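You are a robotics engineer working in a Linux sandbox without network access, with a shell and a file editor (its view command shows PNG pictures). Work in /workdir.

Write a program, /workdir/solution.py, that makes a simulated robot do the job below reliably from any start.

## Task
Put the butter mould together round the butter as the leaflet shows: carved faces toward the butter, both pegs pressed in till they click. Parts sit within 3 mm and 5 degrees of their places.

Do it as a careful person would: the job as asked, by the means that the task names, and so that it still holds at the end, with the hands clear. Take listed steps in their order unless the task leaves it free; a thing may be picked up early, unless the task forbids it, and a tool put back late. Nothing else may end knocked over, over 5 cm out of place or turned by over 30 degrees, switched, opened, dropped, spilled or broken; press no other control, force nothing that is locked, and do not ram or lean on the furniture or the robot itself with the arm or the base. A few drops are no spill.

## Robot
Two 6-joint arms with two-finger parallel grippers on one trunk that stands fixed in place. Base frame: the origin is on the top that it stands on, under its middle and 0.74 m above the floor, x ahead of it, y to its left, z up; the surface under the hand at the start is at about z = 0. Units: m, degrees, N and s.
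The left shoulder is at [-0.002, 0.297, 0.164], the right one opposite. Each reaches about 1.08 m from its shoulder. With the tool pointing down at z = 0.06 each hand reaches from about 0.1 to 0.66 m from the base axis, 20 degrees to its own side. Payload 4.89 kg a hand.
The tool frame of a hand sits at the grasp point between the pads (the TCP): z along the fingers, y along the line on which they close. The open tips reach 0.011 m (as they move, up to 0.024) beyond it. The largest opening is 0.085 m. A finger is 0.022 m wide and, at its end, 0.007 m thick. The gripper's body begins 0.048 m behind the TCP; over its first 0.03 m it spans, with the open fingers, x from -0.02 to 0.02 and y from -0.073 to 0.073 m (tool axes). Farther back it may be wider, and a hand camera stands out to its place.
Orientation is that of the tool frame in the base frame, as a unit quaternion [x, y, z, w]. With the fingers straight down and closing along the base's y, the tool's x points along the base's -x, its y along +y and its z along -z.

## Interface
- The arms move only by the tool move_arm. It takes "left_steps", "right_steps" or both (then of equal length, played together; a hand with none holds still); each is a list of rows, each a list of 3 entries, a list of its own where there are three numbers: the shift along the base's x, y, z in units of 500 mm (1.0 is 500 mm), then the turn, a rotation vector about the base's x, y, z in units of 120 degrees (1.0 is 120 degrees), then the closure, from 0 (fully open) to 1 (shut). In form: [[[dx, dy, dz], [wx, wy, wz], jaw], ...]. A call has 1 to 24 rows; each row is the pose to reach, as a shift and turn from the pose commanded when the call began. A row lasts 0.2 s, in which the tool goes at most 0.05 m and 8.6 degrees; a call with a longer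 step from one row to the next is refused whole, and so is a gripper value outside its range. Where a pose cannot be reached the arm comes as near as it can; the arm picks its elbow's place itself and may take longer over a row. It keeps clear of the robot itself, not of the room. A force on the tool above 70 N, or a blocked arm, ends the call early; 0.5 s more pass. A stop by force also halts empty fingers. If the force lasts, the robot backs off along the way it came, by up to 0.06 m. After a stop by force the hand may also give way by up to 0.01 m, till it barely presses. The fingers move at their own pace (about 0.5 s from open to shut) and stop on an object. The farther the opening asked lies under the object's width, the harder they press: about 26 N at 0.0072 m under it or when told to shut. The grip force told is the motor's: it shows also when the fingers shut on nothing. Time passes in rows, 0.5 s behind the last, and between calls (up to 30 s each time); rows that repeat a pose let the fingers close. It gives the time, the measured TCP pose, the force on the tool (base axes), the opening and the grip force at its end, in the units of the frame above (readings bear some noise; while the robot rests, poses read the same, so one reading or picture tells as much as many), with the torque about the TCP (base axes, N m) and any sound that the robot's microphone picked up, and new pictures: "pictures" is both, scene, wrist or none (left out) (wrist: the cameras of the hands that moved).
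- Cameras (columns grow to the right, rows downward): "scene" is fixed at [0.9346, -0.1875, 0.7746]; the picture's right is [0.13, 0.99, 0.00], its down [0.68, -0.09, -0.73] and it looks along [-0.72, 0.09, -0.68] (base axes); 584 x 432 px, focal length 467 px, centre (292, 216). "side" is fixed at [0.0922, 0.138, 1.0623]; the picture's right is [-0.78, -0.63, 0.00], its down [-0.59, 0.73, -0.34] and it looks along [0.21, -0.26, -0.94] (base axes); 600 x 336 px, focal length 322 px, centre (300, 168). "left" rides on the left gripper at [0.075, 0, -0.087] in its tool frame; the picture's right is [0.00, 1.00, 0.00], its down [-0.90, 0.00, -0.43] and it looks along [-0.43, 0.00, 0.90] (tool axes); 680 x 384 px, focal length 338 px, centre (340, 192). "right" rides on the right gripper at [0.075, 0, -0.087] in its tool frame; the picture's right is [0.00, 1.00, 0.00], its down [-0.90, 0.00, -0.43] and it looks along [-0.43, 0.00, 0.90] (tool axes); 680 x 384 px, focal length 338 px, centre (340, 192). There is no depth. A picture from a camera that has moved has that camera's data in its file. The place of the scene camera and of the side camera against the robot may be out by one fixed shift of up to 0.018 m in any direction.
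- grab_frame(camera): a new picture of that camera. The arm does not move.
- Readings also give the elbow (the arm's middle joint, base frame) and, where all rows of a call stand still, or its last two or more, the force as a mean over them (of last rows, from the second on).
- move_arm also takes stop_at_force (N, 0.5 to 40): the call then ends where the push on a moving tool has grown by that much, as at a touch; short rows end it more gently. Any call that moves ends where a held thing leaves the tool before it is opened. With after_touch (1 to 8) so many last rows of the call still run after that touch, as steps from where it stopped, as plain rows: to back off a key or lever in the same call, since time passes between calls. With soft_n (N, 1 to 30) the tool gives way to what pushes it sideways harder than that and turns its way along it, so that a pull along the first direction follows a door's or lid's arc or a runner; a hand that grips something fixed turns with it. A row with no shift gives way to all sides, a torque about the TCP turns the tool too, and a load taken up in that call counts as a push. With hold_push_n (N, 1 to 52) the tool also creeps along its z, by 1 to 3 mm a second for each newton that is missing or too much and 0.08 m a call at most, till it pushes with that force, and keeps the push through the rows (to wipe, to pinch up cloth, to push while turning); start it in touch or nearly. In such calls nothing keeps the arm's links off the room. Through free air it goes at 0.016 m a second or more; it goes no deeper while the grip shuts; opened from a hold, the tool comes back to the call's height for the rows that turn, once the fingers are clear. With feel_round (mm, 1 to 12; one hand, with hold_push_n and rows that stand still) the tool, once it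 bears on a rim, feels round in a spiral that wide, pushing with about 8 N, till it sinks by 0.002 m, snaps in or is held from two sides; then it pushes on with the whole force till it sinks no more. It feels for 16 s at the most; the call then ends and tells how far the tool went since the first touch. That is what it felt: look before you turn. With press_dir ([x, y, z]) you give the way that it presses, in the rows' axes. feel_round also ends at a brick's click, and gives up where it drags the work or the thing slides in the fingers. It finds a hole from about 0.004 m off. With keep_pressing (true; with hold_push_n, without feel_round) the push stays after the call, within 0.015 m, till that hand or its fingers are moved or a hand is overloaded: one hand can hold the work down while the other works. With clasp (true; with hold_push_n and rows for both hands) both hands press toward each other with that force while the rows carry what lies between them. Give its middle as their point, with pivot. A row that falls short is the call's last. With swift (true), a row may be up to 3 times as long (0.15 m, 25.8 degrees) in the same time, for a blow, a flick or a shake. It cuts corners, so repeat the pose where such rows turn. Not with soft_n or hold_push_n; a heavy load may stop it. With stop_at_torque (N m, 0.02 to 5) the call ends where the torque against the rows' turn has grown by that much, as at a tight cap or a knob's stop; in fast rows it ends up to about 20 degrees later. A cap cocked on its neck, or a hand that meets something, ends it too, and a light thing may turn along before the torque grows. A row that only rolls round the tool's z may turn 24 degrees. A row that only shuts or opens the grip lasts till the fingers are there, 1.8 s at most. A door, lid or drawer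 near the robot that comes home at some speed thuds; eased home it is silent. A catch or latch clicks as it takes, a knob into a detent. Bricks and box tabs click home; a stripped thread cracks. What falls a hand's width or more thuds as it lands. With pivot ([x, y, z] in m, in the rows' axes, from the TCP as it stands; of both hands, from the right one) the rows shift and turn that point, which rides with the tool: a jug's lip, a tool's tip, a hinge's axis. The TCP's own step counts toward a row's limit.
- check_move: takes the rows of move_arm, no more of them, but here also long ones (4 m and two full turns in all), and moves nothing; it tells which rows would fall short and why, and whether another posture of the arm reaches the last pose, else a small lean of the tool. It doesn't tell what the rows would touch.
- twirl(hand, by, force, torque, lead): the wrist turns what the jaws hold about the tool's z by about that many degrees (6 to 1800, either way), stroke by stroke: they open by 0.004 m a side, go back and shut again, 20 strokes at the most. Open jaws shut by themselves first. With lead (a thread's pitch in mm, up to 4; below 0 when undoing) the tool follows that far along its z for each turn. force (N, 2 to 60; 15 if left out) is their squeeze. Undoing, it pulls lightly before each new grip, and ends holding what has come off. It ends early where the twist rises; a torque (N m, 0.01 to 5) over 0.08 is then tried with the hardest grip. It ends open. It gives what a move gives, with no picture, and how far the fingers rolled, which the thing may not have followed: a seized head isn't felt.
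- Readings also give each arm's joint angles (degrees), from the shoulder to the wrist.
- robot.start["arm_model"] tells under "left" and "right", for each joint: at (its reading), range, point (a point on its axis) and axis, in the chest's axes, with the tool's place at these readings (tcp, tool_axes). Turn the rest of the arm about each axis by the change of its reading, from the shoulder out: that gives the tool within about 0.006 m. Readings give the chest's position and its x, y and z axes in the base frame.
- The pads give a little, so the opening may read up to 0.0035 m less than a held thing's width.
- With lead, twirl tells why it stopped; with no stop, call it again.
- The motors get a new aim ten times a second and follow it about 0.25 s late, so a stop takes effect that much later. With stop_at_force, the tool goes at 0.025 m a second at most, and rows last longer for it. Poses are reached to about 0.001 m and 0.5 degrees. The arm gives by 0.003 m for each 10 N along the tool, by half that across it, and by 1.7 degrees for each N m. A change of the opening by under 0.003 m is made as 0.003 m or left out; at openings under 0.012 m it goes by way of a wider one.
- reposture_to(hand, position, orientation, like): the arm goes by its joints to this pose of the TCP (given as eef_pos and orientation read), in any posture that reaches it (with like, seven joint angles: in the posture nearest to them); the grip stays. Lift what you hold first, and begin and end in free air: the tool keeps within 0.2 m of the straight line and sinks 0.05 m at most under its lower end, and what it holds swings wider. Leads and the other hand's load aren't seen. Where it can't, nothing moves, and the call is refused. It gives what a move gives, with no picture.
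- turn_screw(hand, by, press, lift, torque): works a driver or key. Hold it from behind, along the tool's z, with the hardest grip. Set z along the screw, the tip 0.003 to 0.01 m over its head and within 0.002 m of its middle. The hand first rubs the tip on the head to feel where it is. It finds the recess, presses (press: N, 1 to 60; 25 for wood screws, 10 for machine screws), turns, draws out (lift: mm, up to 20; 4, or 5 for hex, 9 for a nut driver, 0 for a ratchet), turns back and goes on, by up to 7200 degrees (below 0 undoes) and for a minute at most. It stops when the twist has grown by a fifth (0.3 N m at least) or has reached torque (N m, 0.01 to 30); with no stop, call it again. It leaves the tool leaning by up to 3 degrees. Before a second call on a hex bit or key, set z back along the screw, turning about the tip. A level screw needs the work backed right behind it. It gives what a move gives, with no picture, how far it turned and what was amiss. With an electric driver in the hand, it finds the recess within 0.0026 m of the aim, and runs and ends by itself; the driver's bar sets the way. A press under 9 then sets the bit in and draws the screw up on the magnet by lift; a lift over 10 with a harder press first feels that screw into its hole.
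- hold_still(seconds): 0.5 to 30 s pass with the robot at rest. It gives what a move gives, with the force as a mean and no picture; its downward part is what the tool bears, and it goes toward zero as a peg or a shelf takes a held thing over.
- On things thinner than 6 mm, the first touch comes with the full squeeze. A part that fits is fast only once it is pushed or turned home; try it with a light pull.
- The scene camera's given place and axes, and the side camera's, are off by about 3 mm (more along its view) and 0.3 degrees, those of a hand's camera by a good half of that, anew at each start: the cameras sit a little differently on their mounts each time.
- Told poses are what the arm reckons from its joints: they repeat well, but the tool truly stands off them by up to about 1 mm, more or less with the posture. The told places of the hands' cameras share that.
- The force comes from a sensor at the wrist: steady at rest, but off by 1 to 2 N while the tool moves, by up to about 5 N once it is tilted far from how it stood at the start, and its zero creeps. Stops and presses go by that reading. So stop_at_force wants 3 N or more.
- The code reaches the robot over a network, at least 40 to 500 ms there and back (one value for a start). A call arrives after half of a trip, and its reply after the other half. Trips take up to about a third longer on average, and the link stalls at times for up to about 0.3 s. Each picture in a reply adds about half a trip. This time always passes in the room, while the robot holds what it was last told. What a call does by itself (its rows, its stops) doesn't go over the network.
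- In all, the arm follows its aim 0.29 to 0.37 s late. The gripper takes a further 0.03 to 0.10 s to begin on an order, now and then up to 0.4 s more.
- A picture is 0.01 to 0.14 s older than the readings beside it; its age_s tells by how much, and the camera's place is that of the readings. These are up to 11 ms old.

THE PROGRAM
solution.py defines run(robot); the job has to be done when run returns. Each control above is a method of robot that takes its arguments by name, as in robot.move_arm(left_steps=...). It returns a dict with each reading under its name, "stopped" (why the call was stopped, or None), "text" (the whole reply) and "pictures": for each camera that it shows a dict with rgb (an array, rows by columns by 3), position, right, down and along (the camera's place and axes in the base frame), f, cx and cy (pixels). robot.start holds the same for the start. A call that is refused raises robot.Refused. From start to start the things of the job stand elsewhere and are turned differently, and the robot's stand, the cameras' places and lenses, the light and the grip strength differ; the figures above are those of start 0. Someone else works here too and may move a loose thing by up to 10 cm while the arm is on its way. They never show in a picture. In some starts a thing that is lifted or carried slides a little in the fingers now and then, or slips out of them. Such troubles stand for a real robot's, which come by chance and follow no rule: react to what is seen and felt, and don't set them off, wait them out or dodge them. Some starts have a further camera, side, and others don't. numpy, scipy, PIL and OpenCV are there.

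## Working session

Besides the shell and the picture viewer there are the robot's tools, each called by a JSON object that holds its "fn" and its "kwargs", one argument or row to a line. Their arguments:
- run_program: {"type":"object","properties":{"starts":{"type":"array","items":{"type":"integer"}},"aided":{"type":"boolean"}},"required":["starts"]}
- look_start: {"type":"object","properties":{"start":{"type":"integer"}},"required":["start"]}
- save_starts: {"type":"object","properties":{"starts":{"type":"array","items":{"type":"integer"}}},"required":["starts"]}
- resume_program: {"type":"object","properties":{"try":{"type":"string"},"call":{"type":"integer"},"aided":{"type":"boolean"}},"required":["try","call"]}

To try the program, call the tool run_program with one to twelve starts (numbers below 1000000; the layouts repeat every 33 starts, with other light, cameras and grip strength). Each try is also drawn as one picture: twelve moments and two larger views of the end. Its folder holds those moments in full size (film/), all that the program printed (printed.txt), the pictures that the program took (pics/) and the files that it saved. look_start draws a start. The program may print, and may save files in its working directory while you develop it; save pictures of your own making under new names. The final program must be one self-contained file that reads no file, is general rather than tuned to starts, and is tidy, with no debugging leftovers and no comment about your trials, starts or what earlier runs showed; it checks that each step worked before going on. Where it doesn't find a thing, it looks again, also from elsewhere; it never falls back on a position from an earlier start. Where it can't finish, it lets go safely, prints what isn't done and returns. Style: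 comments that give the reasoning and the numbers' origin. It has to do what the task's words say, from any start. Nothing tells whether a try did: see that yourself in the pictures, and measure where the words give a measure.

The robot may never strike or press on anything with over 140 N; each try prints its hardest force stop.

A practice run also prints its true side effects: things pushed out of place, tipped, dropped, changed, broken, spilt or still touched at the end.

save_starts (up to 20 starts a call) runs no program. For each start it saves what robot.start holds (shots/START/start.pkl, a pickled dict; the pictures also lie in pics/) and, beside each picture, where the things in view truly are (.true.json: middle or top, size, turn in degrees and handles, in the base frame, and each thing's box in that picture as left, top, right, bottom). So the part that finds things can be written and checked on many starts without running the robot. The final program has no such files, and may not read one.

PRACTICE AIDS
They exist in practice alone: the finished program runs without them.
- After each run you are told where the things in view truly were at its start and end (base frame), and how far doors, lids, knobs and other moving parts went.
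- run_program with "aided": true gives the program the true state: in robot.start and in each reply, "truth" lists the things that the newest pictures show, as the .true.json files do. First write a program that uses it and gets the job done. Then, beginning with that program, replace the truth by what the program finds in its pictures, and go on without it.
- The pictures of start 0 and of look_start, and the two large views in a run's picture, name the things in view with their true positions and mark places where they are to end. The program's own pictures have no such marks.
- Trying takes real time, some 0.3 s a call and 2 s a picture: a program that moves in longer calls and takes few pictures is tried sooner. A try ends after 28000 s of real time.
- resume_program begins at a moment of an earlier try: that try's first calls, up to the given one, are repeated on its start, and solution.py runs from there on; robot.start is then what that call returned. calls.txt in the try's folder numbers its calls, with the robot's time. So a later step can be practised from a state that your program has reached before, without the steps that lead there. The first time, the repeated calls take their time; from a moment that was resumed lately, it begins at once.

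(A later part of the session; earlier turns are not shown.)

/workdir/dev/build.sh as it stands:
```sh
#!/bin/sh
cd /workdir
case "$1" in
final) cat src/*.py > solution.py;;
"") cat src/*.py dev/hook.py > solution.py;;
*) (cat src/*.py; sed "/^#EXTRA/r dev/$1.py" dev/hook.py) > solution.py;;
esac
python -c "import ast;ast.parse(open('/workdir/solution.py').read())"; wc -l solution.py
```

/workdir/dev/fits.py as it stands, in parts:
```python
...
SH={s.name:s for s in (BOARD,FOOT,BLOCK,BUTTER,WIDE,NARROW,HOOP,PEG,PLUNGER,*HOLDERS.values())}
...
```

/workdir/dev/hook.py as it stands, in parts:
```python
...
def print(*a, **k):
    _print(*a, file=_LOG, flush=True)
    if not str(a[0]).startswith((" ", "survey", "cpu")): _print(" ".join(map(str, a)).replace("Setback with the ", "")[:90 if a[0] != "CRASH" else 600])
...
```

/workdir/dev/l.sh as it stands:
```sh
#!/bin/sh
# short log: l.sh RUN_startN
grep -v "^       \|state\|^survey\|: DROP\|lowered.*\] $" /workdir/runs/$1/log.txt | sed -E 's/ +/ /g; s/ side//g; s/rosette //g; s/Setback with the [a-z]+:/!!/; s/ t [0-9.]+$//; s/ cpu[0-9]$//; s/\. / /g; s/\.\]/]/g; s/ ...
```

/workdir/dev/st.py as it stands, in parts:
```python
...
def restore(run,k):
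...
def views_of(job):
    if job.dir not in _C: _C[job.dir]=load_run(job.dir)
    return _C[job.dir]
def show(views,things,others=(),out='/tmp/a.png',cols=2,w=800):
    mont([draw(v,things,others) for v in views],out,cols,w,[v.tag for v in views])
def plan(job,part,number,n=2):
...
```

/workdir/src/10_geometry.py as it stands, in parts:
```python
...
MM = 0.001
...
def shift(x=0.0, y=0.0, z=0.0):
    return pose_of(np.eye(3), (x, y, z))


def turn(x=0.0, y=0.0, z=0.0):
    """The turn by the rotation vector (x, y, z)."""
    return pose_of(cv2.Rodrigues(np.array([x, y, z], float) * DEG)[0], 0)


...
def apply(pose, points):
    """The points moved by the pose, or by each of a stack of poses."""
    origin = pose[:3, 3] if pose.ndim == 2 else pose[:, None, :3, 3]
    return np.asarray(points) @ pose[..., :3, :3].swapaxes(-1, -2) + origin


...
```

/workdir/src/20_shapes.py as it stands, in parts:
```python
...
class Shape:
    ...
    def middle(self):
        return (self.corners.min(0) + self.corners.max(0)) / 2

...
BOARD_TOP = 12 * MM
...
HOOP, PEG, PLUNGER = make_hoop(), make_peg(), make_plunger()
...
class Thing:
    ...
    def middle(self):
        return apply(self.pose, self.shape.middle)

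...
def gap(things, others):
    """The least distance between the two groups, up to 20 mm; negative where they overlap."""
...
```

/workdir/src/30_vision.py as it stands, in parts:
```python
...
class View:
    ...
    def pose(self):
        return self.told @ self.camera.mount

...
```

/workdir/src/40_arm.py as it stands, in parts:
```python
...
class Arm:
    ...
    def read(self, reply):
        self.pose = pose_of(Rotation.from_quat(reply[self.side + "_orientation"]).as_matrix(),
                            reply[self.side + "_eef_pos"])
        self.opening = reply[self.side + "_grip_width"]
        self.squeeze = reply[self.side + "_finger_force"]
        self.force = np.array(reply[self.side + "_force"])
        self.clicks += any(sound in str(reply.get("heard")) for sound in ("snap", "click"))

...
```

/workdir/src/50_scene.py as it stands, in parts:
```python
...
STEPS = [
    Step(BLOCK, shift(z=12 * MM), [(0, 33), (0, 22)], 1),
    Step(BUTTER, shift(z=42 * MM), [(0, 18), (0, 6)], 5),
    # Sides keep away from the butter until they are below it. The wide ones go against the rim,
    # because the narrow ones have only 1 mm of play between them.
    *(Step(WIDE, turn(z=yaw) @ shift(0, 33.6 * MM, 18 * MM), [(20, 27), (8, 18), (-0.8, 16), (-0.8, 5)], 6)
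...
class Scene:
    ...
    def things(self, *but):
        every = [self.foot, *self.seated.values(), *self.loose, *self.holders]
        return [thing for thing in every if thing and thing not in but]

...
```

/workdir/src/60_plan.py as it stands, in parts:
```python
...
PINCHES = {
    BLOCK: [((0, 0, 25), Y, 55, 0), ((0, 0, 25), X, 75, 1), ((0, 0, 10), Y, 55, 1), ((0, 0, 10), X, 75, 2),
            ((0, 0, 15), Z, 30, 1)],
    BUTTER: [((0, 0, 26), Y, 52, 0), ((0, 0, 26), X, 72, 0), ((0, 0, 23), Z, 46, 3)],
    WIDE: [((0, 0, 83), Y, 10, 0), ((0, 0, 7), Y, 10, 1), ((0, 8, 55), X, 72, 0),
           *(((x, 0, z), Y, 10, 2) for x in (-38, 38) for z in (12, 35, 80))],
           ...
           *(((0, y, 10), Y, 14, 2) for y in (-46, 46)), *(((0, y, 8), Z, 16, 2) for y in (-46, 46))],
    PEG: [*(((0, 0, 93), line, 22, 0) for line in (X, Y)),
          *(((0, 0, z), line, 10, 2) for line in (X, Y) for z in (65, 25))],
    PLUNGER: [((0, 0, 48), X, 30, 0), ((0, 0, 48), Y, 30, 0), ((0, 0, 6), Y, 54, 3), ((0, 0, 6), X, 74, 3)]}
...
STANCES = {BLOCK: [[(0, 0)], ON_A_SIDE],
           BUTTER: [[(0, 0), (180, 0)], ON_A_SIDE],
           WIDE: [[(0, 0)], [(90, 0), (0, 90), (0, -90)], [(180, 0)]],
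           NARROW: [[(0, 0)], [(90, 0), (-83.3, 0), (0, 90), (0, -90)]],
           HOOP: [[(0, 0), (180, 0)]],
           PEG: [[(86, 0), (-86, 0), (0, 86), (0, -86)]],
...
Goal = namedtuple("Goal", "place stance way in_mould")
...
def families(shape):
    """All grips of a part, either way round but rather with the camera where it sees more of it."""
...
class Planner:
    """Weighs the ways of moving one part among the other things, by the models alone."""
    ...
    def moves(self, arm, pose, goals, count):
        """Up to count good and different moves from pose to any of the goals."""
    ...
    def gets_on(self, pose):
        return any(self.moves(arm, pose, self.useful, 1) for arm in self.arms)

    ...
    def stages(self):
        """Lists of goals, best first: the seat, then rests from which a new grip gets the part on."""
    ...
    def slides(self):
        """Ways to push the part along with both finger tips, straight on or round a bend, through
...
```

```bash
cd /workdir && cat > /tmp/t1.py <<'E'
exec(open('/workdir/dev/st.py').read())
job=restore('023_start22',48)
sc=job.scene
V=views_of(job)[0]
show(V[job.shot-4:job.shot],sc.loose)
E
timeout 550 python /tmp/t1.py; dev/l.sh 023_start22 | tail -40
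```

```text
 PLAN s24 narrow right cost 6.8 w55/73 tip [0 8 70] lean 7>7 rest [301.9 25.3] up [0 -1 0.1] cpu23
 REPLY right {'stopped': 'ng left the tool'} [480.7 -255.9 82.2] [0.5 0.5 0.2] 45.9
 !! stopped in row 5 (right hand): the held thing left the tool
 found narrow [453.8 -251.2 21.9] up [-0 -9.9 -1.3] yaw -95 q0.79
 PLAN s26 narrow right cost 7.0 w55/73 tip [0 8 65] lean 7>7 rest [291.6 38.1] up [0 -1 0.1] cpu24
 PLAN s28 narrow right cost 12.8 w55/73 tip [0 2.1 55.8] lean 38>45 rest [268.3 14.8] up [0 0 1]
 DROP peg 12 12 [362 -214 230.4]
 found peg [356.9 -212.5 77.3] up [1.1 -0.5 9.9] yaw -168 q0.66
 PLAN s36 peg right cost 5.4 w22/40 tip [0 0 85] lean 7>0 seat
 !! the peg is not where it was seen
 found peg [361.8 -213.6 77.1] up [-0 -0 10] yaw -52 q0.85
 REPLY right {'heard': 'snap'} [364 -213.4 151.5] [-1.5 0.2 23.7] 0.0
 DROP peg 9 23 [346.5 -302.2 172.4]
 found peg [395 -266.3 20.7] up [-0.2 -10 0.7] yaw -57 q0.79
 PLAN s41 peg right cost 16.6 w22/29 tip [0 2.8 95.8] lean 41>45 seat
 !! the fingers missed the peg
 found peg [384.3 -254.5 20.9] up [9.8 2 0.8] yaw 117 q0.80
 PLAN s43 peg right cost 19.5 w22/40 tip [0 0.9 93.5] lean 26>60 seat
 REPLY right {'stopped': 'ng left the tool'} [438.2 -247.6 52.7] [2.6 1 7.8] 12.2
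 REPLY right {'stopped': 'ng left the tool'} [437.6 -248.2 51.6] [2.5 -0.1 3 ] 15.0
 !! the fingers missed the peg
 found peg [381.2 -244.5 20.7] up [-4.3 9 0.7] yaw 81 q0.80
 PUSH False [455.4 -288 180.6]
 !! no hand could grip the peg as it lay
 PLAN s46 peg right cost 18.5 w22/40 tip [0 0.9 93.5] lean 26>60 seat
 REPLY right {'stopped': 'ng left the tool'} [435 -252.6 54.5] [1.3 -0.3 2.1] 13.6
 !! the fingers missed the peg
 found peg [378.7 -246 21.3] up [2.3 -9.7 0.6] yaw -98 q0.80
 PLAN s48 peg right cost 20.3 w22/40 tip [0 0.9 93.5] lean 26>60 seat
 REPLY right {'stopped': 'ng left the tool'} [432.2 -251.5 54.7] [1.3 0.9 1.1] 12.9
 !! the fingers missed the peg
 found peg [375.1 -251.6 21.2] up [0.1 10 0.7] yaw 81 q0.79
 PUSH False [443.2 -201 180.3]
 !! no hand could grip the peg as it lay
 PLAN s51 peg left cost 18.1 w22/29 tip [-0 -6.8 94.8] lean 26>60 seat
 lowered 13.9 [1.5 0.9 -1.6] BLOCKED
 REPLY left {'heard': 'snap'} [362 -56.7 152 ] [-2 2.3 14.1] 0.0
GIVE UP 9
Not done: plunger
cpu 297
```

View /tmp/a.png

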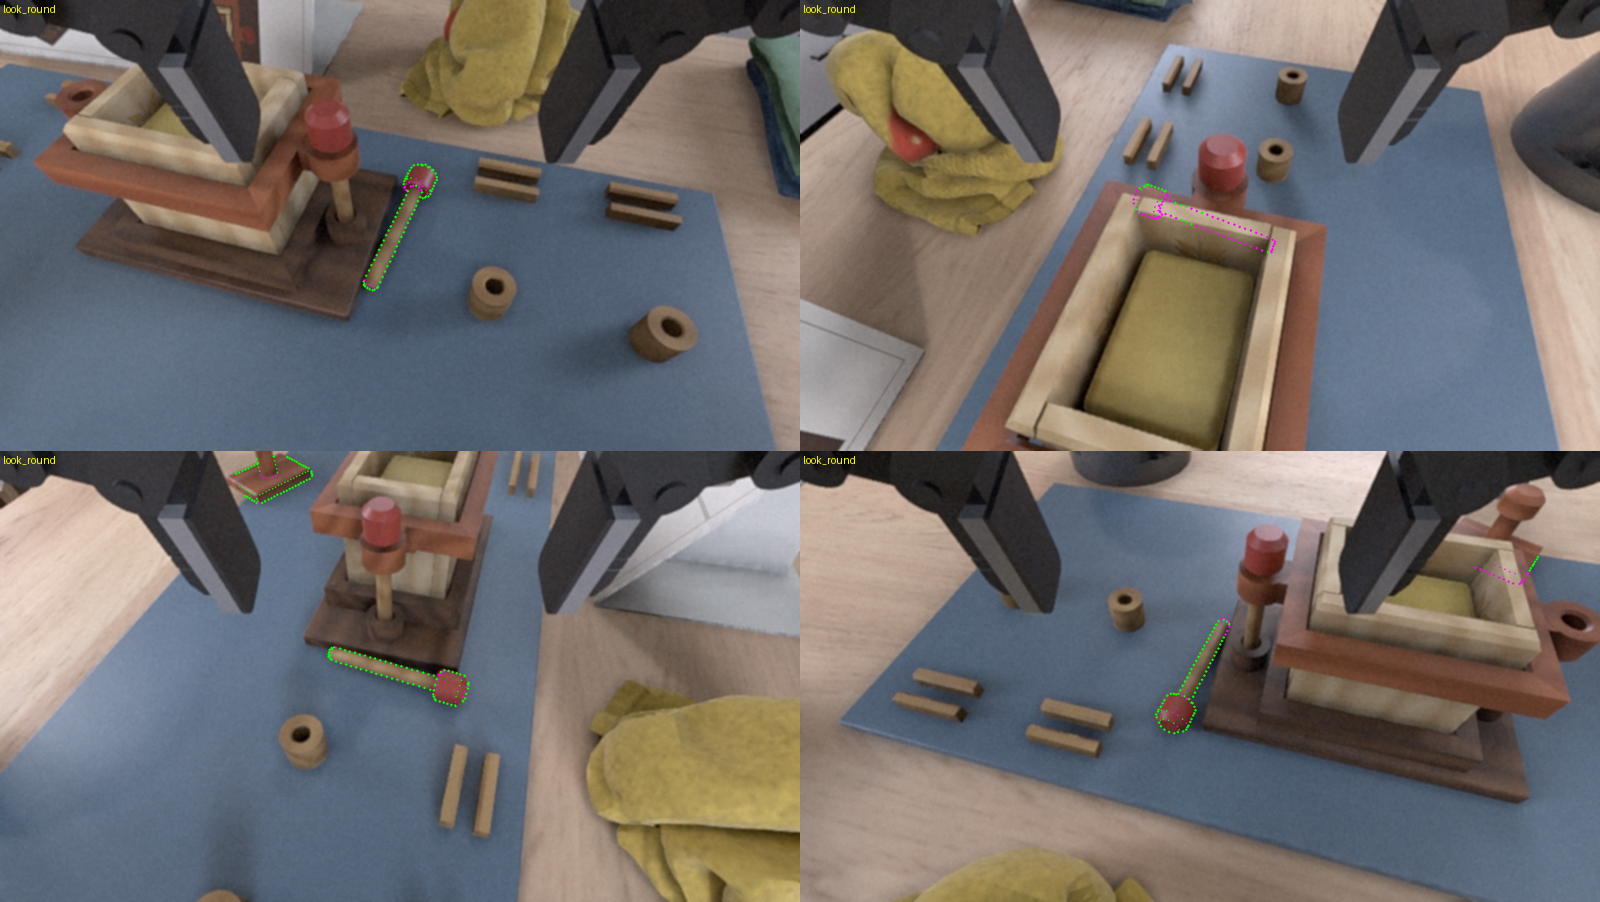

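```bash
cd /workdir && python - <<'E'
import sys; sys.path.insert(0,'/workdir/dev'); from ed import *
print(open('dev/ed.py').read())
E
cat > /tmp/t1.py <<'E'
exec(open('/workdir/dev/st.py').read())
PINCHES[PEG]+=[((0,0,93),turn(z=a),22,1) for a in (75,105)]
job=restore('023_start22',48)
sc=job.scene
part=[p for p in sc.loose if p.shape is PEG][0]
print([len(f.grips) for f in families(PEG)])
plan(job,part,8)
E
timeout 550 python /tmp/t1.py
```

```text
import glob
def rep(a,b,n=1):
    fs=[f for f in glob.glob('/workdir/src/*.py')+['/workdir/dev/hook.py','/workdir/dev/drops.py'] if glob.glob(f) and a in open(f).read()]
    assert len(fs)==1,(fs,a); s=open(fs[0]).read(); assert s.count(a)==n,(s.count(a),a); open(fs[0],'w').write(s.replace(a,b))
def between(a,z,b):
    """replaces from a up to (not including) z"""
    fs=[f for f in glob.glob('/workdir/src/*.py') if a in open(f).read()]
    assert len(fs)==1,(fs,a); s=open(fs[0]).read(); assert s.count(a)==1,a; i=s.index(a); j=s.index(z,i+1) if z else len(s); open(fs[0],'w').write(s[:i]+b+s[j:])

[752, 752, 548, 948, 548, 948, 824, 824]
  stage 0 (12) right cost 20.4 w22/29 tip [ 0.4 -1.6 97.8] lean 30>60 [0. 0. 1.]  1s
  stage 0 (12) right cost 21.1 w22/29 tip [ 0.4 -1.6 97.8] lean 30>60 [0. 0. 1.]  1s
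```

```bash
cd /workdir && cat > dev/mc.py <<'E'
# mc.py SHAPE n : how often a part lying at a random place has a plan
exec(open('/workdir/dev/st.py').read())
name,n=sys.argv[1],int(sys.argv[2])
if len(sys.argv)>3: exec(sys.argv[3])
shape=SH[name]; rng=np.random.default_rng(1)
run,state,number={'peg':('023_start22',48,8)}[name]
res=Counter()
while sum(res.values())<n:
    job=restore(run,state); sc=job.scene
    part=[p for p in sc.loose if p.shape is shape][0]
    st=turn(*STANCES[shape][0][0]); c=apply(st,shape.corners); st=shift(*-apply(st,shape.middle)[:2],-c[:,2].min())@st
    part.pose=shift(rng.uniform(.25,.46),rng.uniform(-.45,-.05),BOARD_TOP)@turn(z=rng.uniform(0,360))@st
    if gap([part],sc.things(part))<0: continue
    step=STEPS[number]; seats=[Goal(step.seat,s,step.way,True) for s in step.shape.alike]; pl=Planner(sc,job.arms,part,seats,0); t=time.time()
    out=None
    for i,goals in enumerate(pl.stages()):
        ms=sorted([m for a in job.arms for m in pl.moves(a,part.pose,goals,2)],key=lambda m:m.cost)
        if ms: out=f'stage{i}'; extra=f'cost {ms[0].cost:.1f} w{ms[0].width/MM:.0f}'; break
    if not out:
        sl=[s for s in pl.slides() if len(s[0])>2]; extra=len(sl); out='none' if not sl else 'push+' if any(pl.gets_on(s[1]) for s in sl[::3]) else 'push'
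    res[out]+=1; print(out,part.middle[:2]/MM,part.pose[:2,2],f'gap {gap([part],sc.things(part))/MM:.0f}',extra,f'{time.time()-t:.0f}s',flush=True)
print(res)
E
timeout 570 python dev/mc.py peg 40 "PINCHES[PEG]+=[((0,0,93),turn(z=a),22,1) for a in (75,105)]"
```

```text
stage0 [ 255.8 -148.6] [-0.2  1. ] gap 20 cost 13.5 w22 2s
stage1 [ 292.7 -345.1] [-1. -0.] gap 12 cost 4.9 w22 32s
stage1 [ 451.9 -160.1] [-0.3  1. ] gap 7 cost 10.1 w10 31s
stage0 [ 308.1 -385.7] [-0.2 -1. ] gap 12 cost 16.7 w22 0s
stage0 [ 358.4 -403.7] [-0.7  0.7] gap 4 cost 17.7 w22 1s
stage1 [ 258.3 -238.6] [0.3 1. ] gap 16 cost 6.3 w22 32s
stage1 [ 374.5 -346. ] [-0.8 -0.5] gap 9 cost 4.7 w22 31s
stage1 [ 357.  -245.6] [-1. -0.] gap 2 cost 8.9 w22 31s
stage0 [ 415.3 -373.4] [-0.9 -0.3] gap 13 cost 17.8 w22 1s
stage1 [ 290.2 -417.4] [-0.8 -0.6] gap 10 cost 5.1 w22 30s
stage1 [ 307.6 -447.2] [-0.8  0.6] gap 20 cost 5.6 w22 30s
stage1 [ 255.1 -180.6] [-0.5 -0.9] gap 18 cost 5.6 w22 29s
stage1 [ 284.5 -299.9] [0.9 0.4] gap 12 cost 8.0 w10 31s
stage0 [ 395.2 -378.6] [0.6 0.8] gap 1 cost 13.6 w22 1s
stage0 [ 251.2 -345. ] [0.5 0.9] gap 20 cost 17.4 w22 1s
stage0 [ 459.2 -352.7] [1. 0.] gap 9 cost 17.5 w22 1s
stage1 [ 265.4 -346.9] [-1.  -0.1] gap 17 cost 5.7 w22 27s
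stage0 [ 396.6 -398.5] [0.7 0.7] gap 9 cost 13.6 w22 1s
stage0 [ 273.  -368.7] [1.  0.2] gap 20 cost 17.4 w22 2s
stage0 [ 316.  -324.8] [-0.5  0.9] gap 7 cost 17.8 w22 1s
stage0 [ 352.6 -364.9] [ 0.7 -0.7] gap 10 cost 13.7 w22 0s
stage1 [ 314.9 -291.8] [-0.4 -0.9] gap 8 cost 4.8 w22 28s
stage0 [ 459.8 -345.1] [-0.8 -0.6] gap 1 cost 17.8 w22 0s
stage0 [ 276.8 -361. ] [-0.4  0.9] gap 20 cost 14.5 w22 1s
stage0 [265.8 -64.9] [-0.2  1. ] gap 19 cost 13.4 w22 1s
stage1 [ 257.1 -375.3] [-0.9  0.5] gap 20 cost 6.9 w22 29s
stage0 [ 282.4 -245.9] [ 0.8 -0.6] gap 17 cost 14.5 w22 2s
stage0 [ 400.6 -339.5] [ 0.7 -0.7] gap 8 cost 13.6 w22 0s
stage0 [ 259.7 -380.1] [ 0.9 -0.4] gap 20 cost 14.0 w22 1s
stage0 [ 274.8 -305.9] [ 0.6 -0.8] gap 20 cost 14.0 w22 0s
stage0 [ 375.9 -345.9] [1.  0.1] gap 2 cost 17.1 w22 1s
stage0 [ 331.  -442.1] [ 0.5 -0.9] gap 3 cost 13.8 w22 0s
stage1 [ 277.8 -295.3] [0.8 0.5] gap 20 cost 4.7 w22 28s
stage0 [ 273.8 -263.6] [ 0.5 -0.8] gap 20 cost 17.4 w22 2s
stage0 [ 255.  -423.8] [-0.2 -1. ] gap 20 cost 16.1 w22 0s
stage0 [ 261.7 -295.8] [-0.4  0.9] gap 20 cost 14.0 w22 0s
stage0 [ 380.3 -350. ] [0.6 0.8] gap 12 cost 16.7 w22 2s
stage0 [ 263.7 -429.1] [ 1.  -0.2] gap 17 cost 17.5 w22 1s
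stage1 [278.9 -56.5] [ 0. -1.] gap 11 cost 8.5 w10 27s
stage0 [ 259.8 -422.6] [ 0.5 -0.9] gap 20 cost 14.0 w22 0s
Counter({'stage0': 26, 'stage1': 14})
```

```bash
cd /workdir && python - <<'E'
import sys; sys.path.insert(0,'/workdir/dev'); from ed import *
rep("""    PEG: [*(((0, 0, 93), line, 22, 0) for line in (X, Y)),
""","""    PEG: [*(((0, 0, 93), turn(z=roll), 22, roll % 90 > 0) for roll in (0, 90, 75, 105)),
""")
E
dev/build.sh drops
```

```text
2060 solution.py
```

{"fn": "run_program", "kwargs": {
  "starts": [22,23,26,27,29,30],
  "aided": true
}}

```text
start 22: the program ran to its end; ended at 1903 s after 970 calls; force stops 0; side effects: none; picture: runs/024_start22/film.png
truly, at the start (base frame, m): carved rosette block middle [0.148, -0.191, 0.025], turned 31.0 degrees; cold butter pat middle [0.237, -0.314, 0.035], turned 93.0 degrees; wide mould side middle [0.448, 0.065, 0.057], turned -90.0 degrees; wide mould side middle [0.363, 0.125, 0.057], turned -90.0 degrees; narrow mould side middle [0.448, -0.315, 0.057], turned -90.0 degrees; narrow mould side middle [0.448, -0.415, 0.057], turned -90.0 degrees; mould hoop middle [0.185, 0.153, 0.02], turned -48.0 degrees; butter plunger middle [0.174, -0.023, 0.044], turned 63.0 degrees; locking peg middle [0.34, -0.315, 0.064], turned -90.0 degrees; locking peg middle [0.34, -0.415, 0.064], turned -90.0 degrees; butter mould leaflet middle [0.609, 0.099, 0.133], turned -87.0 degrees; folded green t-shirt middle [0.595, -0.62, 0.031], turned 91.0 degrees; folded blue t-shirt middle [0.585, -0.624, 0.01], turned 89.0 degrees; yellow t-shirt middle [0.608, -0.295, 0.032], its own corners (two of the hem, then the upper outer ends) [[0.547, -0.298, 0.002], [0.601, -0.293, 0.001],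 [0.642, -0.396, 0.001], [0.558, -0.217, 0.001]], the middle of its top edge [0.691, -0.304, 0.003], 19% lying open; butter mould foot middle [0.35, -0.135, 0.027], turned -90.0 degrees; blue dairy board middle [0.32, -0.135, 0.018], turned -90.0 degrees
truly, at the end (base frame, m): carved rosette block middle [0.351, -0.135, 0.039], turned 90.0 degrees; cold butter pat middle [0.351, -0.135, 0.077], turned 90.0 degrees; wide mould side middle [0.386, -0.134, 0.075], turned -90.0 degrees; wide mould side middle [0.313, -0.134, 0.075], turned 90.0 degrees; narrow mould side middle [0.349, -0.088, 0.075], turned 0.0 degrees; narrow mould side middle [0.349, -0.181, 0.075], turned -180.0 degrees; mould hoop middle [0.35, -0.134, 0.098], turned 90.0 degrees; butter plunger middle [0.35, -0.135, 0.131], turned 90.0 degrees; locking peg middle [0.35, -0.057, 0.076], turned 30.0 degrees; locking peg middle [0.35, -0.213, 0.076], turned 80.0 degrees
The mould is put together.

start 23: the program ran to its end; ended at 2443 s after 1222 calls; force stops 0; side effects: none; picture: runs/024_start23/film.png
truly, at the start (base frame, m): carved rosette block middle [0.219, -0.268, 0.027], turned 81.0 degrees; cold butter pat middle [0.254, -0.369, 0.035], turned 12.0 degrees; wide mould side middle [0.448, 0.065, 0.057], turned -90.0 degrees; wide mould side middle [0.363, 0.125, 0.057], turned -90.0 degrees; narrow mould side middle [0.448, -0.315, 0.057], turned -90.0 degrees; narrow mould side middle [0.448, -0.415, 0.057], turned -90.0 degrees; mould hoop middle [0.25, 0.131, 0.02], turned -180.0 degrees; butter plunger middle [0.181, 0.003, 0.044], turned 179.0 degrees; locking peg middle [0.34, -0.315, 0.064], turned -90.0 degrees; locking peg middle [0.34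, -0.415, 0.064], turned -90.0 degrees; butter mould leaflet middle [0.611, 0.059, 0.133], turned -94.0 degrees; butter mould foot middle [0.35, -0.135, 0.027], turned -90.0 degrees; yellow t-shirt middle [0.608, -0.295, 0.032], its own corners (two of the hem, then the upper outer ends) [[0.547, -0.298, 0.002], [0.601, -0.293, 0.001], [0.642, -0.396, 0.001], [0.558, -0.217, 0.001]], the middle of its top edge [0.691, -0.304, 0.003], 19% lying open; folded green t-shirt middle [0.595, -0.62, 0.031], turned 91.0 degrees; blue dairy board middle [0.32, -0.135, 0.018], turned -90.0 degrees; folded blue t-shirt middle [0.585, -0.624, 0.01], turned 89.0 degrees
truly, at the end (base frame, m): carved rosette block middle [0.349, -0.136, 0.039], turned 90.0 degrees; cold butter pat middle [0.35, -0.136, 0.077], turned 91.0 degrees; wide mould side middle [0.386, -0.136, 0.075], turned -90.0 degrees; wide mould side middle [0.314, -0.136, 0.075], turned 90.0 degrees; narrow mould side middle [0.351, -0.09, 0.075], turned 0.0 degrees; narrow mould side middle [0.351, -0.182, 0.075], turned 180.0 degrees; mould hoop middle [0.35, -0.136, 0.098], turned -91.0 degrees; butter plunger middle [0.351, -0.136, 0.131], turned 90.0 degrees; locking peg middle [0.35, -0.213, 0.076], turned -82.0 degrees; locking peg middle [0.35, -0.057, 0.076], turned 75.0 degrees
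The mould is put together.

start 26: the program ran to its end; ended at 1749 s after 931 calls; force stops 0; side effects: none; picture: runs/024_start26/film.png
truly, at the start (base frame, m): carved rosette block middle [0.155, -0.228, 0.026], turned 149.0 degrees; cold butter pat middle [0.264, -0.293, 0.035], turned 180.0 degrees; wide mould side middle [0.448, 0.065, 0.057], turned -90.0 degrees; wide mould side middle [0.363, 0.125, 0.057], turned -90.0 degrees; narrow mould side middle [0.448, -0.315, 0.057], turned -90.0 degrees; narrow mould side middle [0.448, -0.415, 0.057], turned -90.0 degrees; mould hoop middle [0.197, 0.136, 0.02], turned -77.0 degrees; butter plunger middle [0.227, -0.113, 0.044], turned 4.0 degrees; locking peg middle [0.34, -0.315, 0.064], turned -90.0 degrees; locking peg middle [0.34, -0.415, 0.064], turned -90.0 degrees; butter mould leaflet middle [0.614, 0.133, 0.133], turned -84.0 degrees; yellow t-shirt middle [0.608, -0.295, 0.032], its own corners (two of the hem, then the upper outer ends) [[0.547, -0.298, 0.002], [0.601, -0.292, 0.001], [0.642, -0.396, 0.001], [0.558, -0.217, 0.001]], the middle of its top edge [0.691, -0.304, 0.003], 19% lying open; folded green t-shirt middle [0.595, -0.62, 0.031], turned 91.0 degrees; butter mould foot middle [0.35, -0.135, 0.027], turned -90.0 degrees; folded blue t-shirt middle [0.585, -0.624, 0.01], turned 89.0 degrees; blue dairy board middle [0.32, -0.135, 0.018], turned -90.0 degrees
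truly, at the end (base frame, m): carved rosette block middle [0.35, -0.136, 0.039], turned -90.0 degrees; cold butter pat middle [0.35, -0.135, 0.077], turned 91.0 degrees; wide mould side middle [0.387, -0.135, 0.075], turned -90.0 degrees; wide mould side middle [0.363, 0.126, 0.057], turned -90.0 degrees; narrow mould side middle [0.35, -0.181, 0.075], turned -180.0 degrees; narrow mould side middle [0.351, -0.089, 0.075], turned 0.0 degrees; mould hoop middle [0.197, 0.136, 0.02], turned -77.0 degrees; butter plunger middle [0.349, -0.134, 0.131], turned -90.0 degrees; locking peg middle [0.34, -0.315, 0.064], turned -90.0 degrees; locking peg middle [0.34, -0.415, 0.064], turned -90.0 degrees
GIVE UP 2
Not done: wide side, hoop, peg, peg

start 27: the program ran to its end; ended at 1924 s after 767 calls; force stops 0; side effects: none; picture: runs/024_start27/film.png
truly, at the start (base frame, m): carved rosette block middle [0.188, -0.266, 0.027], turned 172.0 degrees; cold butter pat middle [0.187, -0.355, 0.035], turned -20.0 degrees; wide mould side middle [0.448, 0.065, 0.057], turned -90.0 degrees; wide mould side middle [0.363, 0.125, 0.057], turned -90.0 degrees; narrow mould side middle [0.448, -0.315, 0.057], turned -90.0 degrees; narrow mould side middle [0.448, -0.415, 0.057], turned -90.0 degrees; mould hoop middle [0.244, 0.15, 0.02], turned 2.0 degrees; butter plunger middle [0.188, -0.055, 0.044], turned 43.0 degrees; locking peg middle [0.34, -0.315, 0.064], turned -90.0 degrees; locking peg middle [0.34, -0.415, 0.064], turned -90.0 degrees; butter mould leaflet middle [0.648, 0.111, 0.133], turned -90.0 degrees; butter mould foot middle [0.35, -0.135, 0.027], turned -90.0 degrees; folded green t-shirt middle [0.595, -0.62, 0.031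], turned 91.0 degrees; folded blue t-shirt middle [0.585, -0.624, 0.01], turned 89.0 degrees; blue dairy board middle [0.32, -0.135, 0.018], turned -90.0 degrees
truly, at the end (base frame, m): carved rosette block middle [0.351, -0.135, 0.039], turned 90.0 degrees; cold butter pat middle [0.349, -0.136, 0.077], turned -90.0 degrees; wide mould side middle [0.304, -0.135, 0.074], turned 90.0 degrees; wide mould side middle [0.386, -0.136, 0.075], turned -90.0 degrees; narrow mould side middle [0.351, -0.182, 0.075], turned 180.0 degrees; narrow mould side middle [0.324, -0.112, 0.115], turned 66.0 degrees; mould hoop middle [0.244, 0.15, 0.02], turned 2.0 degrees; butter plunger middle [0.188, -0.055, 0.044], turned 43.0 degrees; locking peg middle [0.34, -0.315, 0.064], turned -90.0 degrees; locking peg middle [0.34, -0.415, 0.064], turned -90.0 degrees
GIVE UP 0
Not done: rosette block, wide side, narrow side, hoop, peg, peg, plunger

start 29: the program ran to its end; ended at 2383 s after 1015 calls; force stops 0; side effects: none; picture: runs/024_start29/film.png
truly, at the start (base frame, m): carved rosette block middle [0.207, -0.183, 0.027], turned 77.0 degrees; cold butter pat middle [0.192, -0.288, 0.035], turned 104.0 degrees; wide mould side middle [0.448, 0.115, 0.057], turned -90.0 degrees; wide mould side middle [0.363, 0.175, 0.057], turned -90.0 degrees; narrow mould side middle [0.448, -0.265, 0.057], turned -90.0 degrees; narrow mould side middle [0.448, -0.365, 0.057], turned -90.0 degrees; mould hoop middle [0.207, 0.142, 0.02], turned -34.0 degrees; butter plunger middle [0.183, -0.018, 0.044], turned -146.0 degrees; locking peg middle [0.34, -0.265, 0.064], turned -90.0 degrees; locking peg middle [0.34, -0.365, 0.064], turned -90.0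 degrees; butter mould leaflet middle [0.622, 0.163, 0.133], turned -93.0 degrees; yellow t-shirt middle [0.608, -0.245, 0.032], its own corners (two of the hem, then the upper outer ends) [[0.547, -0.248, 0.002], [0.601, -0.242, 0.001], [0.642, -0.346, 0.001], [0.558, -0.167, 0.001]], the middle of its top edge [0.691, -0.254, 0.003], 19% lying open; folded green t-shirt middle [0.595, -0.57, 0.031], turned 91.0 degrees; folded blue t-shirt middle [0.585, -0.574, 0.01], turned 89.0 degrees; butter mould foot middle [0.35, -0.085, 0.027], turned -90.0 degrees; blue dairy board middle [0.32, -0.085, 0.018], turned -90.0 degrees
truly, at the end (base frame, m): carved rosette block middle [0.351, -0.085, 0.039], turned -90.0 degrees; cold butter pat middle [0.351, -0.085, 0.077], turned -90.0 degrees; wide mould side middle [0.387, -0.085, 0.075], turned -90.0 degrees; wide mould side middle [0.314, -0.085, 0.075], turned 90.0 degrees; narrow mould side middle [0.351, -0.039, 0.075], turned 0.0 degrees; narrow mould side middle [0.351, -0.131, 0.075], turned -180.0 degrees; mould hoop middle [0.351, -0.086, 0.098], turned 90.0 degrees; butter plunger middle [0.351, -0.086, 0.131], turned 90.0 degrees; locking peg middle [0.35, -0.163, 0.076], turned -33.0 degrees; locking peg middle [0.35, -0.007, 0.076], turned -63.0 degrees
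The mould is put together.

start 30: the program ran to its end; ended at 1409 s after 676 calls; force stops 0; side effects: none; picture: runs/024_start30/film.png
truly, at the start (base frame, m): carved rosette block middle [0.19, -0.286, 0.027], turned 51.0 degrees; cold butter pat middle [0.334, -0.493, 0.031], turned 28.0 degrees; wide mould side middle [0.448, 0.065, 0.057], turned -90.0 degrees; wide mould side middle [0.363, 0.125, 0.057], turned -90.0 degrees; narrow mould side middle [0.448, -0.315, 0.057], turned -90.0 degrees; narrow mould side middle [0.448, -0.415, 0.057], turned -90.0 degrees; mould hoop middle [0.179, 0.139, 0.02], turned 4.0 degrees; butter plunger middle [0.237, 0.009, 0.044], turned -97.0 degrees; locking peg middle [0.34, -0.315, 0.064], turned -90.0 degrees; locking peg middle [0.34, -0.415, 0.064], turned -90.0 degrees; butter mould leaflet middle [0.63, 0.114, 0.133], turned -88.0 degrees; butter mould foot middle [0.35, -0.135, 0.027], turned -90.0 degrees; blue dairy board middle [0.32, -0.135, 0.018], turned -90.0 degrees; yellow t-shirt middle [0.608, -0.295, 0.032], its own corners (two of the hem, then the upper outer ends) [[0.547, -0.298, 0.002], [0.601, -0.292, 0.001], [0.642, -0.396, 0.001], [0.558, -0.217, 0.001]], the middle of its top edge [0.691, -0.304, 0.003], 19% lying open; folded green t-shirt middle [0.595, -0.62, 0.031], turned 91.0 degrees; folded blue t-shirt middle [0.585, -0.624, 0.01], turned 89.0 degrees
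truly, at the end (base frame, m): carved rosette block middle [0.35, -0.135, 0.039], turned 90.0 degrees; cold butter pat middle [0.35, -0.134, 0.077], turned 90.0 degrees; wide mould side middle [0.386, -0.135, 0.075], turned -90.0 degrees; wide mould side middle [0.314, -0.135, 0.075], turned 90.0 degrees; narrow mould side middle [0.35, -0.089, 0.075], turned 0.0 degrees; narrow mould side middle [0.351, -0.181, 0.075], turned 180.0 degrees; mould hoop middle [0.35, -0.136, 0.098], turned -91.0 degrees; butter plunger middle [0.351, -0.136, 0.131], turned -91.0 degrees; locking peg middle [0.35, -0.057, 0.076], turned 142.0 degrees; locking peg middle [0.35, -0.213, 0.076], turned -118.0 degrees; folded green t-shirt middle [0.595, -0.62, 0.031], turned 91.0 degrees; folded blue t-shirt middle [0.585, -0.624, 0.01], turned 89.0 degrees
The mould is put together.
```

```bash
cd /workdir; dev/l.sh 024_start26 | head -70
```

```text
 PLAN s0 block left cost 6.0 w75/85 tip [0 2.1 17.3] lean 17>15 seat
 DROP wide 17 32 [359.1 -49 173 ]
 found wide [390.3 17.1 27.7] up [-1.5 9.9 0.1] yaw 151 q0.86
 PLAN s6 wide left cost 5.8 w72/85 tip [-0 6 55] lean 9>0 rest [229.8 -23.9] up [0 1 0] cpu13
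 PLAN s8 wide left cost 5.2 w72/85 tip [-0 6 55] lean 0>0 rest [229.8 -23.9] up [0 1 0] cpu12
 PLAN s10 wide left cost 4.9 w72/85 tip [-0 6 55] lean 0>0 rest [229.8 -23.9] up [0 1 0] cpu13
 PLAN s12 wide left cost 5.4 w72/85 tip [-0 6 55] lean 0>0 rest [229.8 -23.9] up [0 1 0] cpu12
 PLAN s14 wide left cost 5.1 w72/85 tip [-0 6 55] lean 0>0 rest [229.8 -23.9] up [0 1 0] cpu13
 PLAN s16 wide left cost 5.0 w72/85 tip [-0 6 55] lean 0>0 rest [229.8 -23.9] up [0 1 0] cpu13
 PLAN s18 wide left cost 5.3 w72/85 tip [-0 6 55] lean 0>0 rest [229.8 -23.9] up [0 1 0] cpu13
 PLAN s20 wide left cost 5.3 w72/85 tip [-0 6 55] lean 0>0 rest [229.8 -3.9] up [0 1 0] cpu12
GIVE UP 2
 PLAN s23 wide right cost 14.6 w72/85 tip [0 13.7 46.5] lean 45>45 rest [214.4 1.6] up [0 0 1]
 DROP wide 22 36 [219.9 0.9 108.5]
 found wide [265.8 -1 26.5] up [-1.4 9.9 0.1] yaw 102 q0.91
 PLAN s25 wide right cost 18.9 w72/85 tip [0 11.3 45.3] lean 31>60 rest [229.3 -342 ] up [0 0 1]
 REPLY right {'stopped': 'ng left the tool'} [259.9 -98.4 141.2] [0.8 0.4 -0.9] 62.9
 !! stopped in row 11 (right hand): the held thing left the tool
 found wide [266.1 -63.1 40 ] up [-1.4 9.4 3.2] yaw 72 q0.90
 PLAN s27 plunger left cost 2.8 w30/48 tip [0 0 40] lean 0>0 rest [309.9 36 ] up [0 0 1]
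 !! the plunger has turned in the hand
 found wide [289.1 10.9 26.8] up [-0.8 9.9 0.7] yaw 54 q0.87
 PLAN s29 wide left cost 14.1 w72/85 tip [0 13.7 46.5] lean 41>45 rest [214.4 -8.4] up [0 0 1]
 DROP narrow 15 16 [349.8 -178.5 233.7]
 found narrow [320.7 -248.9 26.1] up [4.4 -9 -0 ] yaw 82 q0.92
 PLAN s35 wide right cost 4.5 w10/28 tip [0 0 75] lean 12>0 seat
 PLAN s37 narrow left cost 11.9 w55/73 tip [-0 -1 70] lean 26>7 rest [207.7 -23.9] up [0 -1 0.1] cpu21
 REPLY left {'stopped': 'ng left the tool'} [295.4 -257.9 54.9] [0.2 1.5 1.5] 42.9
 !! the fingers missed the narrow
 found narrow [322.1 -250.3 22.6] up [1.8 -9.8 0.1] yaw 85 q0.86
 PLAN s39 narrow left cost 8.2 w55/73 tip [0 5 65] lean 10>7 rest [212 -23.9] up [0 -1 0.1] cpu23
 PLAN s41 narrow left cost 12.9 w55/73 tip [-0 -1.4 32.3] lean 38>45 rest [229.8 -42.2] up [0 0 1]
 DROP narrow 10 21 [401.7 -270.7 172.7]
 found narrow [402.5 -266.5 57.1] up [0 -0 10] yaw -48 q0.90
 DROP plunger 10 14 [317 -129.3 196.8]
 found plunger [229.1 -176.2 36.7] up [9 0 -4.3] yaw 155 q0.77
 PLAN s51 narrow right cost 3.6 w10/28 tip [0 0 75] lean 10>0 seat
 PLAN s53 plunger left cost 3.1 w30/48 tip [-7.7 0 50.1] lean 12>10 rest [229.8 -31.5] up [0.9 0 -0.4] cpu23
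 PLAN s55 plunger left cost 20.0 w30/48 tip [-6.9 0 44 ] lean 55>60 seat
Not done: wide, hoop, peg, peg
cpu 353
```

```bash
cd /workdir && dev/l.sh 024_start27 | head -90
```

```text
 PLAN s2 butter left cost 6.1 w52/70 tip [-8.4 0 18.6] lean 15>15 seat
 DROP wide 24 32 [319.3 -104.6 214.1]
 found wide [261.9 -134.1 30 ] up [-0.2 -9.3 -3.7] yaw 92 q0.87
 PLAN s6 wide left cost 19.0 w10/36 tip [28.8 -0 30 ] lean 56>0 SCOOP rest [268.6 13.5] up [1 0 0] cpu10
 PLAN s8 wide right cost 12.7 w10/28 tip [-9.2 0 80.9] lean 45>45 seat
 !! the arm fell short
 found wide [258.6 27.7 59.8] up [10 -0 0] yaw 18 q0.91
 PLAN s10 wide right cost 13.7 w10/28 tip [-9.2 0 80.9] lean 45>45 seat
 lowered 8.5 [-0.2 0.8 0.2] BLOCKED
 DROP wide 11 17 [387.5 -42.4 211.3]
 found wide [447.8 -39.3 21.8] up [-0 -9.9 -1.2] yaw -78 q0.84
 PLAN s14 wide left cost 20.3 w10/36 tip [-34.3 0 15 ] lean 52>0 SCOOP rest [283.3 6.9] up [-1 0 0] cpu13
 PLAN s16 wide right cost 17.5 w10/28 tip [37.3 0 80.7] lean 45>45 seat
 !! the arm fell short
 found wide [259.9 27.4 59.8] up [-10 0 -0] yaw -109 q0.89
 PLAN s18 wide right cost 18.1 w10/28 tip [-31.1 0 76 ] lean 30>60 seat
 DROP narrow 6 16 [414.9 -272.7 136.5]
 found narrow [419.9 -278.1 56.9] up [0 -0 10] yaw -115 q0.88
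 DROP narrow 16 21 [370.5 -162.3 233.6]
 found butter [543.6 -222.6 34 ] up [2.1 -4 -8.9] yaw 55 q0.31
 found wide [301.3 -135.1 79.7] up [-0 -2.9 9.6] yaw 90 q0.43
 found narrow [324 -111.2 114.2] up [-1 -9.7 2.2] yaw 66 q0.83
 found no butter
 found no butter
 found no butter
 found no butter
 found butter [539.9 -271 33.3] up [1.4 9.9 0.5] yaw 89 q0.33
 found butter [539.8 -271.1 33 ] up [1.6 9.8 0.8] yaw 91 q0.34
 found butter [352.6 -142.2 64.6] up [-9.9 -1.5 -0.3] yaw 80 q0.57
 found no butter
 found no wide
 found wide [303.9 -135.7 73.7] up [-0 -2.8 9.6] yaw 90 q0.78 cpu13
 found wide [303.9 -135.8 73.7] up [-0 -2.8 9.6] yaw 90 q0.78 cpu13
 found no wide
 found no wide
 found wide [303.9 -135.7 73.7] up [-0 -2.8 9.6] yaw 90 q0.78 cpu13
 found wide [312.7 -140.9 70.3] up [-9 -4.2 -0.4] yaw -5 q0.47 cpu12
 found wide [560.9 232.2 66.4] up [-6.1 7.5 -2.6] yaw 13 q0.21
 found no block
 found no block
 found no block
 found no block
 found no block
 found no block
 found no block
 found block [536.8 204.4 91.2] up [6.9 -3 6.6] yaw -158 q0.21
 !! no block is to be seen
 found no butter
 found no butter
 found no butter
 found no butter
 found butter [535.9 -273.9 48.1] up [-9.9 -1.1 -0.3] yaw 75 q0.30
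 found butter [544.9 -271.4 27.5] up [1.6 -0.1 9.9] yaw 92 q0.41
 found butter [349.2 -135.9 77.2] up [-0.1 -0.1 10 ] yaw 90 q0.80
 found no butter
 found no block
 found no block
 found no block
 found no block
 found no block
 found no block
 found no block
 found block [608.2 210.4 49.9] up [-6.6 -5.1 -5.6] yaw 156 q0.29
 !! no block is to be seen
 found no block
 found no block
 found no block
 found no block
 found no block
 found no block
 found no block
 found block [589.9 202.4 38 ] up [7.9 0.4 -6.1] yaw 175 q0.16
 !! no block is to be seen
 found no block
 found no block
 found no block
 found no block
 found no block
 found no block
 found no block
 found block [597.3 217.8 67.4] up [9.7 -2.1 0.8] yaw 15 q0.27
 !! no block is to be seen
 found no block
 found no block
 found no block
 found no block
 found no block
 found no block
 found no block
 found block [518.8 263.9 138.3] up [-7.1 -3.3 -6.2] yaw -1 q0.18
```

```bash
cd /workdir && grep -n "PLAN s8 " -B14 runs/024_start26/log.txt | cut -c1-200; echo ......; grep -n "PLAN s8 " -B3 -A14 runs/024_start27/log.txt | cut -c1-200;  grep -n "PLAN s16 " -B3 -A14 runs/024_start27/log.txt | cut -c1-200
```

```text
56-       track wide side v31-31 e0.90 c0.98 n144 moved [ 0.5 -0.  -0. ] [ 0.4 -0.  -0.2]
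57-       track wide side v31-32 e0.89 c0.98 n289 moved [-0.1  0.4 -0.1] [-0.1 -0.  -0.2]
58-       track wide side v33-33 e0.87 c0.97 n139 moved [-0.2  0.1 -0.1] [-0.  0.  0.]
59-       grip 63.0 -> 72.0 F33.1 [-0.5  0.   2.1]
60-       measure wide side v34-34 e0.83 c0.86 n133 moved [ 0.5  0.3 -0.6] [0.  0.2 0.5]
61-       measure wide side v35-35 e0.84 c0.87 n133 moved [0.2 0.1 0.2] [0.  0.1 0.2]
62-     lowered 0.2 [-1.   0.7  3. ] 
63-       grip 78.0 -> 78.0 F0.0 [-0.5  0.2  1.7]
64-   state 7 t 310.8 shot 36
65-       align foot v36-37 e0.81 c0.85 n370 moved [ 0.1 -0.1 -0.1] [ 0.  -0.  -0.1]
66-       confirm plunger v36-37 e0.88 c0.91 n186 moved [ 0.1  0.2 -0.3] [-0.1 -0.2 -0. ]
67-       confirm wide side v36-37 e0.84 c0.94 n385 moved [-0.6  0.1 -0.8] [-0.5 -0.2  0. ]
68-       check 19 left : row 17, 19 (row 17: the arm would meet the robot's body; short by 0.006 m and 5.0 degrees; no clear posture reaches the last pose from here; i
69-       check 19 left : row 17, 19 (row 17: the arm would meet the robot's body; short by 0.006 m and 5.0 degrees; no clear posture reaches the last pose from here; i
70:  PLAN s8 wide side left cost 5.2 w72/85 tip [-0.  6. 55.] lean 0>0  rest [229.8 -23.9] up [0. 1. 0.] cpu12 t 317.6
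......
68-       check 22 right : row 8, 9, 10, 11 (row 8: the arm would meet the other arm; short by 0.018 m and 4.0 degrees; another posture of the arm reaches the last pose
69-       check 22 right : row 8, 9, 10, 11 (row 8: the arm would meet the other arm; short by 0.008 m and 2.0 degrees; another posture of the arm reaches the last pose
70-       check 20 right : row 9, 10 (row 9: the arm would meet the other arm; short by 0.019 m and 1.0 degrees; another posture of the arm reaches the last pose)
71:  PLAN s8 wide side right cost 12.7 w10/28 tip [-9.2  0.  80.9] lean 45>45  seat cpu2 t 342.7
72-  Setback with the wide side: the arm fell short
73-   state 9 t 352.4 shot 38
74-       check 15 right : row 2, 3, 4, 5, 6, 7, 8, 9, 10, 11, 12, 13, 14, 15 (row 2: the arm would meet the other arm; short by 0.006 m and 5.0 degrees; another postur
75-       align foot v38-40 e0.81 c0.77 n519 moved [0.9 0.1 0.1] [0.  0.  0.4]
76-       confirm hoop v38-40 e0.86 c0.90 n864 moved [-0.7  0.5 -0. ] [-0.2  0.2  0.2]
77-       confirm plunger v38-40 e0.91 c0.94 n259 moved [-0.1  0.4  0.1] [-0.2 -0.1  0.1]
78-       confirm wide side v38-40 e0.88 c0.89 n253 moved [-0.7 -0.8 -0.2] [-0.3 -0.   0.2]
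79-       search wide side v38-40 e0.91 c0.92 n363 moved [-0. -0.  0.] [0. 0. 0.]
80-   found wide side [258.6  27.7  59.8] up [10. -0.  0.] yaw 18 q0.91 cpu3
81-       check 20 right : row 4, 5 (row 4: the arm would meet the other arm; short by 0.043 m and 14.0 degrees; another posture of the arm reaches the last pose)
82-       check 20 right : row 4 (row 4: the arm would meet the other arm; short by 0.038 m and 9.0 degrees; another posture of the arm reaches the last pose)
83-       check 19 right : row 9, 10 (row 9: the arm would meet the other arm; short by 0.108 m and 1.0 degrees; another posture of the arm reaches the last pose)
84-  PLAN s10 wide side right cost 13.7 w10/28 tip [-9.2  0.  80.9] lean 45>45  seat cpu2 t 364.3
85-       track wide side v41-41 e0.87 c0.83 n149 moved [0.7 0.3 0.1] [-0.3 -0.7 -0.3]
141-       check 21 right : row 8, 9, 10, 11 (row 8: the arm would meet the other arm; short by 0.06 m and 15.0 degrees; another posture of the arm reaches the last pose
142-       check 19 right : row 7, 8, 9, 10 (row 7: the arm would meet the other arm; short by 0.106 m and 22.0 degrees; another posture of the arm reaches the last pose
143-       check 20 right : row 7, 8, 9 (row 7: the arm would meet the other arm; short by 0.045 m and 11.0 degrees; another posture of the arm reaches the last pose)
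144:  PLAN s16 wide side right cost 17.5 w10/28 tip [37.3  0.  80.7] lean 45>45  seat cpu3 t 599.2
145-       track wide side v64-64 e0.91 c0.92 n130 moved [-0.1 -0.7  0.4] [-0.1  0.2  0.3]
146-       track wide side v64-65 e0.91 c0.93 n215 moved [ 0.  -0.  -0.1] [-0.   0.  -0.1]
147-  Setback with the wide side: the arm fell short
148-   state 17 t 616.1 shot 66
149-       check 10 right : row 2, 3, 4, 5, 6, 7, 8, 9, 10 (row 2: the arm would meet the other arm; short by 0.002 m and 3.0 degrees; another posture of the arm reaches
150-       align foot v66-68 e0.80 c0.90 n718 moved [ 0.4  0.  -0. ] [-0.  -0.   0.1]
151-       confirm hoop v66-68 e0.87 c0.85 n870 moved [-0.7  0.4 -0.3] [-0.1 -0.3  0.1]
152-       confirm plunger v66-68 e0.85 c0.92 n264 moved [ 0.   0.4 -0.2] [-0.1 -0.1  0.4]
153-       search wide side v66-68 e0.89 c0.93 n403 moved [ 0.  0. -0.] [0. 0. 0.]
154-   found wide side [259.9  27.4  59.8] up [-10.   0.  -0.] yaw -109 q0.89 cpu3
155-       check 22 right : row 6, 7, 9, 10, 11, 12, 13, 14, 15 (row 6: the arm would meet the other arm; short by 0.024 m and 14.0 degrees; another posture of the arm r
156-       check 22 right : row 6, 9, 10, 11, 12, 13, 14, 15 (row 6: the arm would meet the other arm; short by 0.027 m and 9.0 degrees; another posture of the arm reach
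157-       check 20 right : row 9, 10, 11, 12 (row 9: the arm would meet the other arm; short by 0.002 m and 4.0 degrees; another posture of the arm reaches the last pos
158-       check 20 right : row 9, 10 (row 9: the arm would meet the other arm; short by 0.004 m and 3.0 degrees; another posture of the arm reaches the last pose)
```

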